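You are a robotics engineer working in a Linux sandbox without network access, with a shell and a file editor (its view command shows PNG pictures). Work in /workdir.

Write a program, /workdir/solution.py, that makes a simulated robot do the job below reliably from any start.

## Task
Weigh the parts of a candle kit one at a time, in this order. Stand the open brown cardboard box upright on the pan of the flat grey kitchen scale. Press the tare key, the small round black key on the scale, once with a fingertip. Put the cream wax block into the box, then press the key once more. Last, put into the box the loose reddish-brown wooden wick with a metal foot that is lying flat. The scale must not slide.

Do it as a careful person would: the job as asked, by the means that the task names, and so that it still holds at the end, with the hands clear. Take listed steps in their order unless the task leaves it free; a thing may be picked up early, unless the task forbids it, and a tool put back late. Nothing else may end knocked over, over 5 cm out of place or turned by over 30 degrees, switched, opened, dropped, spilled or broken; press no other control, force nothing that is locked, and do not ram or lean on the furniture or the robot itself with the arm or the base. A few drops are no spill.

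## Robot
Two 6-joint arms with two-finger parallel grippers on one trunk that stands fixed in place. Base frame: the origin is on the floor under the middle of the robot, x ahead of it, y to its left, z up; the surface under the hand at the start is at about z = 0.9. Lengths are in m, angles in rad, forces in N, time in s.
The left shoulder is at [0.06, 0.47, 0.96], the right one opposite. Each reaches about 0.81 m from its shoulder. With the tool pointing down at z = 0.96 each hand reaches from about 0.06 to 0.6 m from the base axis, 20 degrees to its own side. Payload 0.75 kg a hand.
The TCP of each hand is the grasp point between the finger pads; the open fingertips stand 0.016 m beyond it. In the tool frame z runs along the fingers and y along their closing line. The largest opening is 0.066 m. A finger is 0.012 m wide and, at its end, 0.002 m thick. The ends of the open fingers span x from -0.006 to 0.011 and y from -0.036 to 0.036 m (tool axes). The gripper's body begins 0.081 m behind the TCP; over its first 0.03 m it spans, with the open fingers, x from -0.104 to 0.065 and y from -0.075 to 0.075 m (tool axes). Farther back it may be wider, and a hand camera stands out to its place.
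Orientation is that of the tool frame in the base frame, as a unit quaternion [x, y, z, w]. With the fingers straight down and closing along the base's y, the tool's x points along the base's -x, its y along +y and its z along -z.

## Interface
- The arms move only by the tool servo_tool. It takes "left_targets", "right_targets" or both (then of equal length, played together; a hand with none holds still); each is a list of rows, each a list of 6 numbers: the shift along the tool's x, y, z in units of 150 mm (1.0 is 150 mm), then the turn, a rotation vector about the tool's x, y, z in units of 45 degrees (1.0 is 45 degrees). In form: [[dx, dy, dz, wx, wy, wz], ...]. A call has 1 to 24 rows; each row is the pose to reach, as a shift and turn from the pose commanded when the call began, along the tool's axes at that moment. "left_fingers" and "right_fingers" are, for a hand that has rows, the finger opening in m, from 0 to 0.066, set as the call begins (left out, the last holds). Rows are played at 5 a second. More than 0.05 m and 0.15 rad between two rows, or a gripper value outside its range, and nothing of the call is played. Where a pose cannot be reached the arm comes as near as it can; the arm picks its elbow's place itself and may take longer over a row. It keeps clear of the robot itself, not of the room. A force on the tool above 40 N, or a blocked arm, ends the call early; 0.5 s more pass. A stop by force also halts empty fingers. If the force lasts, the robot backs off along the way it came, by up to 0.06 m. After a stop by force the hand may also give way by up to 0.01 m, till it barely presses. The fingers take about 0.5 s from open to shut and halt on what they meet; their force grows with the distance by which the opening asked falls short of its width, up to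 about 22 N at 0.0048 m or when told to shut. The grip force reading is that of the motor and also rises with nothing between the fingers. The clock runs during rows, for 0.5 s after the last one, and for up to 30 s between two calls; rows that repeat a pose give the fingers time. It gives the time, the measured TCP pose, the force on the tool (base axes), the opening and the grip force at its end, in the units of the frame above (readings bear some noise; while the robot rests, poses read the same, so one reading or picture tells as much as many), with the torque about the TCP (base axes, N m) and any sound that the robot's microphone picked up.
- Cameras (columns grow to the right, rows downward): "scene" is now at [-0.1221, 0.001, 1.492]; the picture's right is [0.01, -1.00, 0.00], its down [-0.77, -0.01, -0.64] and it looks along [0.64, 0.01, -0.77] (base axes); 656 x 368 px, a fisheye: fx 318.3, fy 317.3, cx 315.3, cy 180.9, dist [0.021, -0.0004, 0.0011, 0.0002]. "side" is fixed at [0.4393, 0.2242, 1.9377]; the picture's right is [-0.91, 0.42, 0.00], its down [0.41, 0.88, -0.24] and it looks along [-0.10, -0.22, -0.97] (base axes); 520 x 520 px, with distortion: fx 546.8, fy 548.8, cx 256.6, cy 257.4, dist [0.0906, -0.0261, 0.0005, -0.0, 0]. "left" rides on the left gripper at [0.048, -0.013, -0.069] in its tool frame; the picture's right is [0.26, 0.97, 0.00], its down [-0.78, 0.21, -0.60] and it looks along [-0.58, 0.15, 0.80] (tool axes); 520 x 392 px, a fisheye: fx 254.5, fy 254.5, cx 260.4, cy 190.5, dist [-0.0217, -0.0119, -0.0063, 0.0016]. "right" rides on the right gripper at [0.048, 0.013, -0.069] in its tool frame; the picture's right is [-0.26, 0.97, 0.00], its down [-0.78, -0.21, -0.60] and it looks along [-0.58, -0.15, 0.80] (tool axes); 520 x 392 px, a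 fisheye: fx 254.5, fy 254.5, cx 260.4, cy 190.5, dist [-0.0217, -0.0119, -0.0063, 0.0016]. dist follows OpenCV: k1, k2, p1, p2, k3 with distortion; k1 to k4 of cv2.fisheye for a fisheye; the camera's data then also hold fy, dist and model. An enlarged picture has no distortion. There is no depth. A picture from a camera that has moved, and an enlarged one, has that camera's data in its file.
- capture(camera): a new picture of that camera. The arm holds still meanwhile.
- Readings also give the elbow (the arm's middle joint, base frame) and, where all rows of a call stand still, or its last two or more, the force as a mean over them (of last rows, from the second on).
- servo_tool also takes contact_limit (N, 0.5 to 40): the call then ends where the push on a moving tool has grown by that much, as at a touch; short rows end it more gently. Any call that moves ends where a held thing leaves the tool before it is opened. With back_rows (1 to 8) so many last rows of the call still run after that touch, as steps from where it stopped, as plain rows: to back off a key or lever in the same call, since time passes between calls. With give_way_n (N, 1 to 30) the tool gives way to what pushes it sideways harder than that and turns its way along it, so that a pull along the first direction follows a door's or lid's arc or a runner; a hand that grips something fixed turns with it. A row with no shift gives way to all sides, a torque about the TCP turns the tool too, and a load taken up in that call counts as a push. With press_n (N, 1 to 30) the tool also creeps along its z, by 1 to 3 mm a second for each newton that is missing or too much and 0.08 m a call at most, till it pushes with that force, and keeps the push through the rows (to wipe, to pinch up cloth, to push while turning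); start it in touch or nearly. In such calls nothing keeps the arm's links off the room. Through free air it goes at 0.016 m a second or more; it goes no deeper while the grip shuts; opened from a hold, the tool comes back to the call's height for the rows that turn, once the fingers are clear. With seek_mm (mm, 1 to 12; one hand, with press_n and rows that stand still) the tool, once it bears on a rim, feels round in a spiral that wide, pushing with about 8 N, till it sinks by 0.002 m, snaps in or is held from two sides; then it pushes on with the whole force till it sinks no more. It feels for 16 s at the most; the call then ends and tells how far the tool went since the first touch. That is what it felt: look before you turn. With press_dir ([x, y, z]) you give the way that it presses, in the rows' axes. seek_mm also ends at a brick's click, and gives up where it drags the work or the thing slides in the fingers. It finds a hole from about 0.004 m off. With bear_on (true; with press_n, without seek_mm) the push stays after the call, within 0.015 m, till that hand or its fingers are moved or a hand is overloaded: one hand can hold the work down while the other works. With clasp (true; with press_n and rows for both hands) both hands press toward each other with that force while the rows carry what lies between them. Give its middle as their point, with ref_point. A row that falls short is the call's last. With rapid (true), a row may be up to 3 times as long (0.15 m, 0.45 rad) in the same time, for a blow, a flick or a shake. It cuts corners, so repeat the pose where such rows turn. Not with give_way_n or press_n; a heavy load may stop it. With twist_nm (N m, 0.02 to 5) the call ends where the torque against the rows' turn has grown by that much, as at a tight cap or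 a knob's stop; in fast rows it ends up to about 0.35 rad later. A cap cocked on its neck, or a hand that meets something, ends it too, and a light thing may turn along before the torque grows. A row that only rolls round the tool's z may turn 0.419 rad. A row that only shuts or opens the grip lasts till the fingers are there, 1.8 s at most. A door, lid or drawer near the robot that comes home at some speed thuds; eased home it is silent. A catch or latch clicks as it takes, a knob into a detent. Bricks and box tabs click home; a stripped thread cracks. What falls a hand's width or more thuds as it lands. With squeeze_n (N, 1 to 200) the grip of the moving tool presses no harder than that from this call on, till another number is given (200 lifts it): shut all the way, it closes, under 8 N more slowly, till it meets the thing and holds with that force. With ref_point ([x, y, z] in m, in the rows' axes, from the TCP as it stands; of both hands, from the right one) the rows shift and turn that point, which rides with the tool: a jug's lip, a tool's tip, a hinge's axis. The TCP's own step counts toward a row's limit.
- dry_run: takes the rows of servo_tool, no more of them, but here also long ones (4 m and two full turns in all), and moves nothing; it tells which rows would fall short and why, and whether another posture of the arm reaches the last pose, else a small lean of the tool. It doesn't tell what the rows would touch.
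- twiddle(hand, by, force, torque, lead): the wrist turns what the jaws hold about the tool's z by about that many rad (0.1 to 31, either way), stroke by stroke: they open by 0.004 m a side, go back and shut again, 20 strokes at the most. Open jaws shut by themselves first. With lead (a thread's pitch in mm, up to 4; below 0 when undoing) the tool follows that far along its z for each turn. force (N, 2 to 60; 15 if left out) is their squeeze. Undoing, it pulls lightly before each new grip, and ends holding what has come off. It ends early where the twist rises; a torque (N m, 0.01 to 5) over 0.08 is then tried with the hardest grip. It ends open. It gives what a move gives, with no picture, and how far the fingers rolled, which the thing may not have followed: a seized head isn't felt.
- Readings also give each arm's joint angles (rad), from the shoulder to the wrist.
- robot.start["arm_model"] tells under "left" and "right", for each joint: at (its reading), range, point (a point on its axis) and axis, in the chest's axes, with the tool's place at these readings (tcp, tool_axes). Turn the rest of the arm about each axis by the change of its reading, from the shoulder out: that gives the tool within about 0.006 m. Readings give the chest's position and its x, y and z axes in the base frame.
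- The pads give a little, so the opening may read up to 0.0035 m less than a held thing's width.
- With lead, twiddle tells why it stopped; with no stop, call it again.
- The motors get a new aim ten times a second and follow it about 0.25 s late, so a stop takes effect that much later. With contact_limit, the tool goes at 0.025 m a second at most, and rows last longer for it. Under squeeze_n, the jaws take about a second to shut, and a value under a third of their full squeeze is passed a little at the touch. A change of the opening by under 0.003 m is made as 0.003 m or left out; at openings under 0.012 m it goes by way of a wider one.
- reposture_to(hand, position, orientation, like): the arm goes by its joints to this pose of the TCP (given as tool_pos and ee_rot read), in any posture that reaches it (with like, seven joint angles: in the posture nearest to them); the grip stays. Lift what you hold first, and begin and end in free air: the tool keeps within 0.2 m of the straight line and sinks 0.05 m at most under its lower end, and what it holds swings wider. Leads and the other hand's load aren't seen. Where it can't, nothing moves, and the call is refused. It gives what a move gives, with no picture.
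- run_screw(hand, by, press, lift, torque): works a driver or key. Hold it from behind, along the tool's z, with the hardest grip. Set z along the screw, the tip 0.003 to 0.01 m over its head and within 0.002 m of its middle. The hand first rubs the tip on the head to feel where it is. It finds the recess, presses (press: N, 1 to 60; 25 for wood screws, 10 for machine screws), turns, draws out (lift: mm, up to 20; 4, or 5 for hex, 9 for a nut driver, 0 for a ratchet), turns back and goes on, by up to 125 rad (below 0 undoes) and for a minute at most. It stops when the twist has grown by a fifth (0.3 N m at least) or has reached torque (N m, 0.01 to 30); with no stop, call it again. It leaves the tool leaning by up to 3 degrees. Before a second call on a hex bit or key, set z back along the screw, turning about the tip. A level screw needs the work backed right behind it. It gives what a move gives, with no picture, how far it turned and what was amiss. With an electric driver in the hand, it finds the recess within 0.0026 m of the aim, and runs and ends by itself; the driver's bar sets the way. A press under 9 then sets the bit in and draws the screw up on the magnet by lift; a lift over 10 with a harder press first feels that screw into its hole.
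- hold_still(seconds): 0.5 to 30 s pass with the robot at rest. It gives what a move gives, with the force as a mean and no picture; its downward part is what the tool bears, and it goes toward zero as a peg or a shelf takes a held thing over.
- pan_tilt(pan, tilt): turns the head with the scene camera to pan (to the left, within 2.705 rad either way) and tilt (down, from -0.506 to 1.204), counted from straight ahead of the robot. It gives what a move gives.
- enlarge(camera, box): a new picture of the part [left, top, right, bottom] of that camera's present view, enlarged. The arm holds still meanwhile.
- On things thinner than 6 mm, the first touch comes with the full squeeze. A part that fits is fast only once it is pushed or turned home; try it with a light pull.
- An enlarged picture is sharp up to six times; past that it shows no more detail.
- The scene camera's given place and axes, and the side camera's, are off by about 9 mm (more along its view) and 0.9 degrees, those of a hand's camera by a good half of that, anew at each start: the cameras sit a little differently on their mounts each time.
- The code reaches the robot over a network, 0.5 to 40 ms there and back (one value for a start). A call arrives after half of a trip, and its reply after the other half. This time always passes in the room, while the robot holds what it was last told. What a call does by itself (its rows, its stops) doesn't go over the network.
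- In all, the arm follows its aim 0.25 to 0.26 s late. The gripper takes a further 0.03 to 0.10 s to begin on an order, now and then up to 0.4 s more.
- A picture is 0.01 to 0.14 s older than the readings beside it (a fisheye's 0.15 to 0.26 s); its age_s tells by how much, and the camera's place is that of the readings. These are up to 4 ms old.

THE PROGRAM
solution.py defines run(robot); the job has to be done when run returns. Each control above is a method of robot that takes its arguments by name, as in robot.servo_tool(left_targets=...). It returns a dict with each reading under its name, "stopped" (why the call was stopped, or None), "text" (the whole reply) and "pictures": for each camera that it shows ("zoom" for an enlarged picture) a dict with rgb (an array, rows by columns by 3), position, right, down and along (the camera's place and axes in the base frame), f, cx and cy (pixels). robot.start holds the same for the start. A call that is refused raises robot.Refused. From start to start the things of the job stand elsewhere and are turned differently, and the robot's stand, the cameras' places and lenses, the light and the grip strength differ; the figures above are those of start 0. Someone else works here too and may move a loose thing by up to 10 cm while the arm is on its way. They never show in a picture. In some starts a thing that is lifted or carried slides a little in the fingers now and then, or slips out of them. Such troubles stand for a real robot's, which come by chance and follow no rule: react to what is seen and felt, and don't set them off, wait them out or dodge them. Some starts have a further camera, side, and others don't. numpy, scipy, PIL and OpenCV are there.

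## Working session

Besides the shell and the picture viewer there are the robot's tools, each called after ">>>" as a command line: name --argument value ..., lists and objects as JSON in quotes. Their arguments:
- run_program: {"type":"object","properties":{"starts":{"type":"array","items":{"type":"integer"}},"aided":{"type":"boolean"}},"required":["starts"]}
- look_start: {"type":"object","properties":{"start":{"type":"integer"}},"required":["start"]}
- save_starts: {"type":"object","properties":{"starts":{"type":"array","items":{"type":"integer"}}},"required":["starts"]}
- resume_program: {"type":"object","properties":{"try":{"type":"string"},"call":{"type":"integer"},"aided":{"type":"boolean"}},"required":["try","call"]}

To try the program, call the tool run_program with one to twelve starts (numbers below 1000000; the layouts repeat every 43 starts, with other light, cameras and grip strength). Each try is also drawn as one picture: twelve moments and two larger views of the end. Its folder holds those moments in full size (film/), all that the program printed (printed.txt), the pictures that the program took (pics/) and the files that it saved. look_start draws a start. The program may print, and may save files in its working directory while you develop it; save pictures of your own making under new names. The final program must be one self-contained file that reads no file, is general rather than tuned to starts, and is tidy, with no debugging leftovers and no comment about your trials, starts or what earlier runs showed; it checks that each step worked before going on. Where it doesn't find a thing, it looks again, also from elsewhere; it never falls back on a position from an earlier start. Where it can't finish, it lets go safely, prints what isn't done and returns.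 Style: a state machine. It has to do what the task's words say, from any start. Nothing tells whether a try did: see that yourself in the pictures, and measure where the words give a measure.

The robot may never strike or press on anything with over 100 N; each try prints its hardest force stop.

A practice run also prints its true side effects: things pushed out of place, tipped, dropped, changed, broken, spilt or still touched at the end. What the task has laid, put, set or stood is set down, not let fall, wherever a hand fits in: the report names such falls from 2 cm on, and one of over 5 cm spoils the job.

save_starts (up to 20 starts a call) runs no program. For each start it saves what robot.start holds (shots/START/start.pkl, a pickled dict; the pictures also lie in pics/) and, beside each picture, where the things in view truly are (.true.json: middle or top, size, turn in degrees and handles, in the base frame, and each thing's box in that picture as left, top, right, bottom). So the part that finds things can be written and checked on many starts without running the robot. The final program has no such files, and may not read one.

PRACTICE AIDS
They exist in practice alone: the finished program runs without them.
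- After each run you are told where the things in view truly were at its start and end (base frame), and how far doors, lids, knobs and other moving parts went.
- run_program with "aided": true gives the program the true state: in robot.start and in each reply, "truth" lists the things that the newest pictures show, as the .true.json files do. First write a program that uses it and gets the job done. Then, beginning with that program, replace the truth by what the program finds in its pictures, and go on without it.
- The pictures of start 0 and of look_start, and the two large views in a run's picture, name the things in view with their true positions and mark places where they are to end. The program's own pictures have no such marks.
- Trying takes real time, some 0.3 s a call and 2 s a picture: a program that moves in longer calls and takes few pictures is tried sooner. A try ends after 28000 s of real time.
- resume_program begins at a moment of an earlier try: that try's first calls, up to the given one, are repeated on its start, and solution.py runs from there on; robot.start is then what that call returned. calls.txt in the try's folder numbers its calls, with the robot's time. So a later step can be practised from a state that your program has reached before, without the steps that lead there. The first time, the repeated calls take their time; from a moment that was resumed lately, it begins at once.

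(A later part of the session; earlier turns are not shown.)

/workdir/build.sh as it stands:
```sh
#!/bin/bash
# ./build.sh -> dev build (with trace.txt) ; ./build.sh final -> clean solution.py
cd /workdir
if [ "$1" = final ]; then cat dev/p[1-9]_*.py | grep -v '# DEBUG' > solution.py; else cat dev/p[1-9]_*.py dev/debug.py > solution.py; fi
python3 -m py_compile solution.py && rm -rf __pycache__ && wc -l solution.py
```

```bash
cd /workdir && cat dev/p4_planner.py
```

```text
# ---------------------------------------------------------------- planning

EASY, HARD, IMPOSSIBLE = 4.5, 11.0, 45.0     # costs of plans


def search(cost, ranges, start=None, thorough=False):
    """Differential evolution on islands around the best of many random draws, or around a start."""
    rng = np.random.default_rng(0)
    low, high = np.array(ranges, float).T
    if start is None:
        stages = ((60, 30), (16, 50), (4, 120)) if thorough else ((24, 14), (8, 20), (2, 40))
        draws = rng.uniform(low, high, (stages[0][0] // 5, 1000, len(low)))
        order = np.argsort(np.concatenate([cost(batch.T) for batch in draws]))
        seeds, spread = np.concatenate(draws)[order[:stages[0][0]]], 0.1
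    else:
        seeds, spread, stages = np.array([start]), 0.025, ((1, 40),)
    size = 18 if start is None else 36
    flocks = np.clip(seeds[:, None] + spread * (high - low) * rng.normal(size=(len(seeds), size, len(low))), low, high)
    flocks[:, 0] = seeds

    def rate(members):
        return cost(members.reshape(-1, len(low)).T).reshape(members.shape[:2])

    scores = rate(flocks)
    for islands, generations in stages:
        kept = np.argsort(scores.min(1))[:islands]
        flocks, scores, rows = flocks[kept], scores[kept], np.arange(islands)[:, None]
        for _ in range(generations):
            leaders = flocks[rows, np.argsort(scores, 1)[:, rng.integers(0, 4, size)]]
            one, other = (flocks[rows, rng.integers(0, size, (islands, size))] for _ in range(2))
            trials = flocks + rng.uniform(0.4, 1.0, (islands, size, 1)) * (leaders - flocks + one - other)
            trials = np.clip(np.where(rng.random(flocks.shape) < 0.85, trials, flocks), low, high)
            results = rate(trials)
            flocks, scores = np.where((results < scores)[..., None], trials, flocks), np.minimum(results, scores)
    return flocks[np.unravel_index(scores.argmin(), scores.shape)]


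def tightness(gap, wanted, least):
    """The cost of a gap: none from the wanted width on, and steep below the least."""
    return 4 * np.minimum(over(wanted - gap) / (wanted - least), 1) ** 2 + 4000 * over(least - gap)


class Stroke:
    """A working pose of the tool, and the straight way out of it."""

    def __init__(self, pose, out):
        self.pose, self.out = pose, out

    def at(self, share):
        return moved(self.pose, self.out * share)

    def along(self, *shares):
        return np.stack([self.at(share) for share in shares])


def way_out(poses, lean, rise):
    """A shift that gains so much height and keeps between the fingers of the tool, leaning from the steepest way."""
    closing = poses[..., :3, 1]
    steepest = unit([0, 0, 1] - closing * closing[..., 2:])
    direction = steepest + np.tan(lean)[..., None] * np.cross(closing, steepest)
    return direction * (rise / np.maximum(direction[..., 2], 0.3))[..., None]


class Plan:
    """The best parameters for build(planner, parameters), which gives a cost and the plan's parts by name."""

    def __init__(self, planner, build, ranges, start=None, thorough=False):
        self.arm, self.build, self.ranges = planner.arm, build, ranges
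        self.parameters = search(lambda p: build(planner, p)[0], ranges, start, thorough)
        self.cost, parts = build(planner, self.parameters)
        self.__dict__.update(parts)

    def refined(self, planner):
        """The same plan, fitted to what is known by now."""
        return Plan(planner, self.build, self.ranges, self.parameters)

    def improved(self, planner):
        """This plan or, unless it is easy, a better one from a long search."""
        if self.cost < EASY:
            return self
        return min(self, Plan(planner, self.build, self.ranges, thorough=True), key=lambda plan: plan.cost)


class Planner:
    """Finds strokes and routes for one arm among the things on the map."""
    # Which way round (and which wall), the fingertips' place along the thing and their depth below its top,
    # tilt, bank and skew of the tool, lean of the way out.
    GRIPS = {"box": [(0, 7.99), (-0.045, 0.045), (0.026, 0.026), (-1.0, 1.0), (0, 0), (0, 0), (-0.8, 0.8)],
             "wax": [(0, 1.99), (-0.024, 0.024), (0.01, 0.018), (-1.0, 1.0), (-0.35, 0.35), (-0.35, 0.35), (-0.8, 0.8)],
             "wick": [(0, 1.99), (-0.05, -0.005), (0, 0), (-0.9, 0.9), (0, 0), (0, 0), (-0.8, 0.8)]}
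    # Place, height over what lies below, yaw, slope and bank of the thing, lean of the way out.
    RELEASES = {"box": [(-0.004, 0.004), (-0.004, 0.004), (0, 0), (0, 3.99), (-0.1, 0.1), (-0.1, 0.1), (-0.8, 0.8)],
                "wax": [(-0.03, 0.03), (-0.03, 0.03), (0, 0.03), (-3.6, 3.6), (-1.0, 1.0), (-0.5, 0.5), (-0.8, 0.8)],
                "wick": [(-0.02, 0.02), (-0.02, 0.02), (0, 0.04), (-3.6, 3.6), (-0.7, 0.7), (-0.8, 0.8), (-0.8, 0.8)]}
    SPOTS = [(0.28, 0.62), (-0.55, 0.4), (0, 0), (-3.6, 3.6), (-0.15, 0.15), (-0.15, 0.15), (-0.8, 0.8)]
    # Azimuth, tilt and roll of the tool, azimuth and lean of the way out.
    PRESSES = [(-2, 2), (0, 1.15), (-3.1, 3.1), (-2, 2), (0, 1.0)]

    def __init__(self, world, clutter, arm):
        self.map, self.clutter, self.arm, self.things = world, clutter, arm, world.things()

    def others(self, *names):
        return [thing for name, thing in self.things.items() if name not in names]

    def bearing(self, position):
        return math.atan2(*(position - self.arm.chain.shoulder)[1::-1])

    def effort(self, poses):
        """The cost of poses (stacked along the first axis) for nearing the ends of the arm's reach, or a shunned pose."""
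        chain, side = self.arm.chain, self.arm.side
        angles = self.map.angles_for(side, poses)
        spare = chain.spare_reach(self.map.uncorrected(side, poses)).min(0)
        beyond = (over(angles - chain.HIGH) + over(chain.LOW - angles)).sum(-1).max(0)
        likeness = sum(np.exp(-((poses[0] - pose) ** 2 * [3, 3, 3, 15]).sum((-2, -1))) for pose in self.arm.shunned)
        return (1.5 * np.minimum(over(0.034 - spare) / 0.025, 1) ** 2 + 5000 * over(0.009 - spare) + 400 * beyond
                + 100 * (np.ptp(angles[..., 5], axis=0) > 3) + 0.03 * angles[0][..., 5] ** 2 + 3 * likeness)

    def crowding(self, poses, opening, things, wanted):
        """The cost of poses (stacked along the first axis) for bringing the hand near the things or the bench."""
        body, fingers = self.arm.body, finger_points(opening)
        solids = [Thing(SHAPES["box"][0], thing.pose) if thing.shape is PIT else thing for thing in things]
        allowance = 0.003 if any(thing.shape is PIT for thing in things) else -0.001
        gap = np.minimum(clearance(poses, fingers, things), clearance(poses, body, solids) + allowance).min(0)
        return tightness(gap, wanted, 0.002) + tightness(lowest(poses[0], body) - TABLE, 0.03, 0.014)

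    def intrusion(self, poses, opening):
        """The cost of poses for bringing the hand where other things may stand."""
        depth = self.clutter.depth(poses, np.r_[self.arm.body[::3], finger_points(opening + 0.01)[::5]])
        return 5 * np.tanh(depth / 0.05)

    # -- taking

    def take_opening(self, name):
        return min(OPEN, self.map.shapes[name].width + (0.036 if name == "box" else 0.024))

    def release_opening(self, name):
        return self.map.shapes[name].width + {"box": 0.024, "wax": 0.005, "wick": 0.008}[name]

    def grasp(self, name, pose, p):
        """A grip on a thing at rest: its cost as such, its stroke, and the tool's pose in the held thing's frame."""
        way, along, depth, tilt, bank, skew, lean = p
        shape, fingers = self.map.shapes[name], finger_points(self.take_opening(name))
        hand = (turn("z", skew) @ turn("x", bank) @ turn("y", tilt) @ turn("z", np.floor(way) * math.pi)
                @ DOWN @ shift(*-FINGERTIP))
        cost = (tilt / 0.8) ** 2 + (bank / 0.12) ** 2 + (skew / 0.12) ** 2 + 0.6 * lean ** 2
        grip = shift(along, 0, shape.points[:, 2].max() - depth) @ hand
        if name == "box":
            cost += tightness(clearance(grip, fingers, [Thing(PIT, np.eye(4))]), 0.012, 0.005) + (along / 0.028) ** 2
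            grip = turn("z", np.floor(way / 2) * math.pi / 2) @ shift(y=(BOX_SIDE - BOX_WALL) / 2) @ grip
            cost += tightness(clearance(grip, self.arm.body, [Thing(shape, np.eye(4))]), 0.015, 0.005)
        else:
            sunk = lowest(pose, shape.points) - lowest(pose @ grip, fingers)
            if name == "wax":
                cost += (along / 0.018) ** 2 + ((0.018 - depth) / 0.007) ** 2
                cost += 1000 * over(np.abs(along), shape.points[:, 0].max() - 0.011)
                grip = shift(z=over(sunk + 0.004)) @ grip
                cost += 1500 * over(grip[..., 2, :3] @ FINGERTIP + grip[..., 2, 3] + np.abs(grip[..., 2, 1]) * shape.width / 2,
                                    shape.points[:, 2].max() - 0.009)
            else:
                cost += ((along + 0.04) / 0.025) ** 2
                grip = shift(z=sunk) @ grip
        tool = pose @ grip
        cost += tightness(lowest(tool, self.arm.body) - TABLE, 0.03, 0.014)
        return cost, Stroke(tool, way_out(tool, lean, 0.055 if name == "box" else 0.05)), grip

    def take(self, name, pose, p):
        """As grasp, with the cost of getting there."""
        cost, stroke, grip = self.grasp(name, pose, p)
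        poses, opening = stroke.along(0, 0.4, 1), self.take_opening(name)
        cost += self.effort(poses[::2]) + self.crowding(poses, opening, self.others(name), 0.009)
        cost += self.intrusion(stroke.pose, opening)
        lifted = moved(pose, 0.3 * stroke.out)
        cost += tightness(clearance(lifted, self.map.shapes[name].points, self.others(name)), 0.005, 0.0)
        return cost, stroke, grip

    # -- putting

    def release(self, name, grip, thing, clear, lean, obstacles):
        """The cost and stroke of letting a thing go at a pose, having come down from where it clears a height."""
        points, tool = self.map.shapes[name].points, thing @ grip
        stroke = Stroke(tool, way_out(tool, lean, np.maximum(clear - lowest(thing, points), 0.04)))
        poses = stroke.along(0, 0.2, 0.45, 0.7, 1)
        cost = self.effort(poses[::4]) + self.crowding(poses[:4], self.release_opening(name), obstacles, 0.009)
        return cost + 0.6 * lean ** 2, stroke

    def lying(self, name, floor, p):
        """A thing's pose over a floor (a pose), and the pose in which it would come to rest there."""
        x, y, gap, yaw, slope, bank = p[:6]
        shape = self.map.shapes[name]
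        attitude = turn("z", yaw) @ turn("y", slope) @ turn("x", bank) @ make_pose(shape.rest[:3, :3], 0)
        return (floor @ shift(x, y, gap - lowest(attitude, shape.points)) @ attitude,
                floor @ shift(x, y) @ turn("z", yaw) @ shape.rest)

    def box_goal(self):
        """Where the box is to stand: squarely on the pan, a little away from the key."""
        return self.things["scale"].pose @ shift(*PAN_MIDDLE) @ shift(-0.002, 0.002)

    def put_on_pan(self, grip, p):
        x, y, gap, quarter, slope, bank, lean = p
        thing, rest = self.lying("box", self.box_goal(), (x, y, gap, np.floor(quarter) * math.pi / 2, slope, bank))
        cost, stroke = self.release("box", grip, thing, TABLE + SCALE_SIZE[2] + 0.04, lean, self.others("box"))
        cost += (x * x + y * y) / 0.003 ** 2 + (slope ** 2 + bank ** 2) / 0.04 ** 2
        return cost + self.intrusion(stroke.pose, 0.02), dict(put=stroke, rest=rest)

    def put_in_box(self, name, grip, p):
        x, y, gap, yaw, slope, bank, lean = p
        box, points = Thing(PIT, self.things["box"].pose), self.map.shapes[name].points
        thing, rest = self.lying(name, box.pose @ shift(z=BOX_WALL), p)
        obstacles = [box]
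        if name == "wick":
            flat = SHAPES["wax"][0]
            wax = self.things.get("wax", Thing(flat, box.pose @ shift(z=BOX_WALL) @ flat.rest))
            obstacles.append(wax)
            top, placed = highest(wax.pose, wax.shape.points), apply(thing, points)
            beside = wax.shape.distance(apply(inv(wax.pose), placed * [1, 1, 0] + [0, 0, wax.pose[2, 3]]))
            lift = (over(top + gap[..., None] - placed[..., 2]) * np.clip(1.5 - beside / 0.006, 0, 1)).max(-1)
            carried = np.clip(0.4 - beside[..., np.abs(points[:, 0] + 0.03) < 0.012].min(-1) / 0.02, 0, 1)
            thing = moved(thing, lift[..., None] * [0, 0, 1])
            rest = moved(rest, (carried * (top - rest[..., 2, 3]))[..., None] * [0, 0, 1])
        body = apply(inv(box.pose) @ thing @ grip, self.arm.body)
        outside = over(np.abs(body[..., :2]).max(-1), BOX_SIDE / 2 + 0.004)
        thing = moved(thing, over(BOX_HEIGHT + 0.003 - body[..., 2] - 4 * outside).max(-1)[..., None] * [0, 0, 1])
        fall = thing[..., 2, 3] - rest[..., 2, 3]
        cost, stroke = self.release(name, grip, thing, box.pose[2, 3] + BOX_HEIGHT + 0.015, lean, obstacles)
        way = stroke.along(0, 0.25, 0.5, 0.75) @ inv(grip)
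        cost += tightness(clearance(way, points, [box]).min(0), 0.009, 0.002)
        cost += 2 * (fall / 0.02) ** 2 + 500 * over(fall, 0.016) + 3000 * over(fall, 0.036)
        cost += (x * x + y * y) / 0.03 ** 2 + (bank / 0.5) ** 2 + 0.5 * (slope / 0.7) ** 2
        return cost, dict(put=stroke, rest=rest, fall=fall)

    def put(self, name, grip, p):
        return self.put_on_pan(grip, p) if name == "box" else self.put_in_box(name, grip, p)

    def put_aside(self, name, grip, p, second_arm, second_grip):
        """A place on the bare bench from which another grip can take the thing on."""
        points = self.map.shapes[name].points
        thing, rest = self.lying(name, shift(z=TABLE), p)
        cost, stroke = self.release(name, grip, thing, TABLE + 0.05, p[6], self.others(name))
        cost += tightness(clearance(rest, points, self.others(name)), 0.05, 0.02) + (p[4] ** 2 + p[5] ** 2) / 0.08 ** 2
        cost += tightness(self.clutter.lookup(self.clutter.room, apply(rest, points)).min(-1), 0.06, 0.03)
        cost += self.intrusion(stroke.pose, self.release_opening(name))
        second_grip = [np.broadcast_to(value, cost.shape) for value in second_grip]
        return cost + Planner(self.map, self.clutter, second_arm).take(name, rest, second_grip)[0], dict(put=stroke, rest=rest)

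    # -- pressing

    def press(self, p):
        """Shut fingers with their lowest corner on the key, and a stroke that ends just above it."""
        azimuth, tilt, roll, way, lean = p
        point = apply(self.things["scale"].pose, KEY_TOP)
        bearing = self.bearing(point)
        pose = leaning(bearing + azimuth, tilt, bearing + roll)
        ends = apply(pose, np.concatenate([finger_corners(0.0, side, [FINGERTIP[2]]) for side in (-1, 1)]))
        weights = np.exp(-(ends[..., 2:] - ends[..., 2:].min(-2, keepdims=True)) / 0.001)
        corner = (ends * weights).sum(-2) / weights.sum(-2)
        corner[..., 2] = ends[..., 2].min(-1)
        pose = moved(pose, point - corner)
        stroke = Stroke(moved(pose, [0, 0, 0.016]), 0.08 * slant(bearing + way, lean))
        poses = np.concatenate([moved(pose, [0, 0, -0.004])[None], stroke.along(0, 0.3, 0.6, 1)])
        cost = self.effort(poses) + self.crowding(poses, 0.0, self.others("scale"), 0.016)
        cost += tightness(clearance(pose, self.arm.body, [self.things["scale"]]), 0.02, 0.008)
        cost += self.intrusion(pose, 0.0) + self.hidden(stroke.at(0.25), point)
        return cost + (tilt / 0.7) ** 2 + 0.3 * lean ** 2, dict(press=stroke, contact=pose)

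    def hidden(self, poses, point):
        """The cost of a point being out of the hand camera's sight: off its picture, or behind fingers or box."""
        eyes = poses @ self.arm.camera
        seen = apply(inv(eyes), np.asarray(point)[None])[..., 0, :]
        right, down = np.arctan2(seen[..., 0], seen[..., 2]), np.arctan2(seen[..., 1], seen[..., 2])
        off = over(np.abs(right), 0.6) + over(-down, 0.58) + over(down, -0.26)
        line = np.linspace(eyes[..., :3, 3], np.broadcast_to(point, eyes.shape[:-2] + (3,)), 20)[:-1]
        box = self.things["box"]
        blocked = over(0.006 - box.shape.distance(apply(inv(box.pose), line)).min(0))
        return np.minimum(10 * off + 300 * blocked, 3.0)

    # -- whole plans

    def destination(self, name, onward):
        """How to rate a release, and its ranges: at the thing's goal, or aside for an onward plan."""
        if onward is None:
            return lambda planner, grip, p: planner.put(name, grip, p), self.RELEASES[name]
        return lambda planner, grip, p: planner.put_aside(name, grip, p, onward.arm, onward.parameters[:7]), self.SPOTS

    def plan_move(self, name, onward=None):
        """One grip that takes a thing from where it lies to its destination."""
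        put, ranges = self.destination(name, onward)

        def build(planner, p):
            cost, stroke, grip = planner.take(name, planner.things[name].pose, p[:7])
            more, parts = put(planner, grip, p[7:])
            return cost + more, dict(parts, take=stroke, onward=onward)

        return Plan(self, build, self.GRIPS[name] + ranges)

    def plan_onward(self, name):
        """The best grip for bringing a thing to its goal, if the thing could lie anywhere."""
        def build(planner, p):
            cost, _, grip = planner.grasp(name, shift(z=TABLE) @ planner.map.shapes[name].rest, p[:7])
            more, parts = planner.put(name, grip, p[7:])
            return cost + more, parts

        return Plan(self, build, self.GRIPS[name] + self.RELEASES[name])

    def plan_put(self, name, onward):
        """The release of a thing as it now sits in the hand."""
        put, ranges = self.destination(name, onward)
        return Plan(self, lambda planner, p: put(planner, inv(planner.map.anchored(name)), p), ranges)

    def plan_press(self):
        return Plan(self, Planner.press, self.PRESSES)

    def plan_look(self, point):
        """A tool pose from which the hand camera looks down on a point, past the fingertips."""
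        def build(planner, p):
            azimuth, tilt, roll, distance = p
            bearing = planner.bearing(point)
            eye = shift(*point) @ leaning(bearing + azimuth, tilt, bearing + roll) @ shift(z=-distance) @ turn("x", -0.2)
            pose = eye @ inv(planner.arm.camera)
            cost = planner.effort(pose[None]) + planner.crowding(pose[None], OPEN, planner.others(), 0.04)
            return cost + 3 * planner.intrusion(pose, OPEN) + (tilt / 0.3) ** 2 + (distance / 0.1 - 2.8) ** 2, dict(look=pose)

        return Plan(self, build, [(-2, 2), (0, 0.9), (-3.6, 3.6), (0.22, 0.34)])

    # -- routes

    def raised(self, pose, rise, pull=0.0):
        """The joint angles for a pose that is lifted, and drawn in by pull or as far as the reach demands."""
        inward = slant(self.bearing(pose[:3, 3]), math.pi / 2)
        poses = moved(pose, [0, 0, rise] + np.arange(pull, 0.3, 0.005)[:, None] * inward)
        spare = self.arm.chain.spare_reach(self.map.uncorrected(self.arm.side, poses))
        angles = self.map.angles_for(self.arm.side, poses[np.argmax(spare > 0.018)])
        return np.clip(angles, self.arm.chain.LOW, self.arm.chain.HIGH)

    def route(self, goal, load):
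        """Joint angles to pass on the way to the goal's, so that the hand and its load (points) keep clear."""
        side, points = self.arm.side, np.r_[self.arm.body[::2], finger_points(self.arm.opening)[::3], load]
        detours = [[angles] + [self.raised(self.map.tool(side, angles), rise, pull)
                               for rise in (0.03, 0.07, 0.12) for pull in (0.0, 0.08)] for angles in (self.arm.angles, goal)]
        routes = np.array([[self.arm.angles, first, second, goal] for first in detours[0] for second in detours[1]])
        legs = [np.linspace(routes[:, k], routes[:, k + 1], count) for k, count in enumerate((5, 24, 5))]
        poses = self.map.tool(side, np.concatenate(legs))
        steps = norm(np.diff(poses[..., :3, 3], axis=0), axis=-1) + 0.1 * norm(np.diff(poses[..., :3, 0], axis=0), axis=-1)
        gap = np.minimum(clearance(poses, points, self.others()), lowest(poses, points) - TABLE)
        risk = (over(0.035 - gap) / 0.012) ** 3 + 4 * np.tanh(self.clutter.depth(poses, points) / 0.04)
        return routes[(steps * (1 + (risk[1:] + risk[:-1]))).sum(0).argmin(), 1:]
```

```bash
cd /workdir && sed -i 's/tilt (\\d+)/tilt (\\w+)/' tmp/ss.py
./build.sh && cat tmp/sm.py
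```

```text
1791 solution.py
# summary of traces: python3 tmp/sm.py runs/016_*
import sys,re,numpy as np
for run in sys.argv[1:]:
    L=open(run+'/trace.txt').read().split('\n'); out=[]; state=''; miss=[]; held=set(); fails={}
    for i,l in enumerate(L):
        if l.startswith('=='): state=l[3:]
        if l.startswith('  plan'):
            m=re.match(r'  plan (\w)\w+ cost ([\d.]+)(.*?)(?: -?\d+\.\d*)+$',l); out.append(f"{state[:2]}.{state.split()[-1]}:{m[1]}{m[2]}"+''.join('/'+x for x in re.findall(r'tilt (\d+)',m[3]))+''.join(' f'+x for x in re.findall(r'fall (-?\d+)',m[3]))+(' RELAY' if 'RELAY' in l else ''))
        if l.startswith('SETBACK'): out.append(f'[L{i+1} {state}: {l[8:60]}]')
        if l.startswith('  glide'): miss.append([float(x) for x in re.search(r'miss \[(.*?)\]',l)[1].split()])
        if l.startswith('  !!'): out.append('stop' if 'passed its limit' in l else ('click' if l.endswith("['heard: click']") else f'[L{i+1}{l[4:150]}]'))
        if l.startswith('  display'): out.append('d'+l.split()[1][0]+'='+l.split()[2][0])
        if l.startswith('  held') and 'False' in l: out.append(f'unseen@L{i+1}')
        if l.startswith('  box on pan') and state.startswith(('FINISH','NEXT_STEP key')): held.add(re.search(r'\[(.*?)\]',l)[1].strip())
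        if l.startswith('  MOVED'):
            n=' '.join(l.split('[')[0].split()[2:]); short={'open gift box':'box','wax block':'wax','spare wooden wick':'wick'}.get(n,n)
            if not (short==state.split()[-1] and state.split()[0] in('CARRY','SET_DOWN','CHECK_PLACE')): out.append(f'MOVED@L{i+1} {state} {short} {l[l.index("["):]}'.replace('  ',' '))
        for n in re.findall(r"(box|wax|wick|scale|fingers) 0\.00",l): fails[n]=fails.get(n,0)+1
    m=np.abs(miss) if miss else np.zeros((1,3))
    print(run[5:],' '.join(out)); print('   miss xy90 %.0f z90 %.0f zmax %.0f'%(np.percentile(m[:,:2].max(1),90),np.percentile(m[:,2],90),m[:,2].max()),'pan',sorted(held)[:1],'nofit',fails)
```

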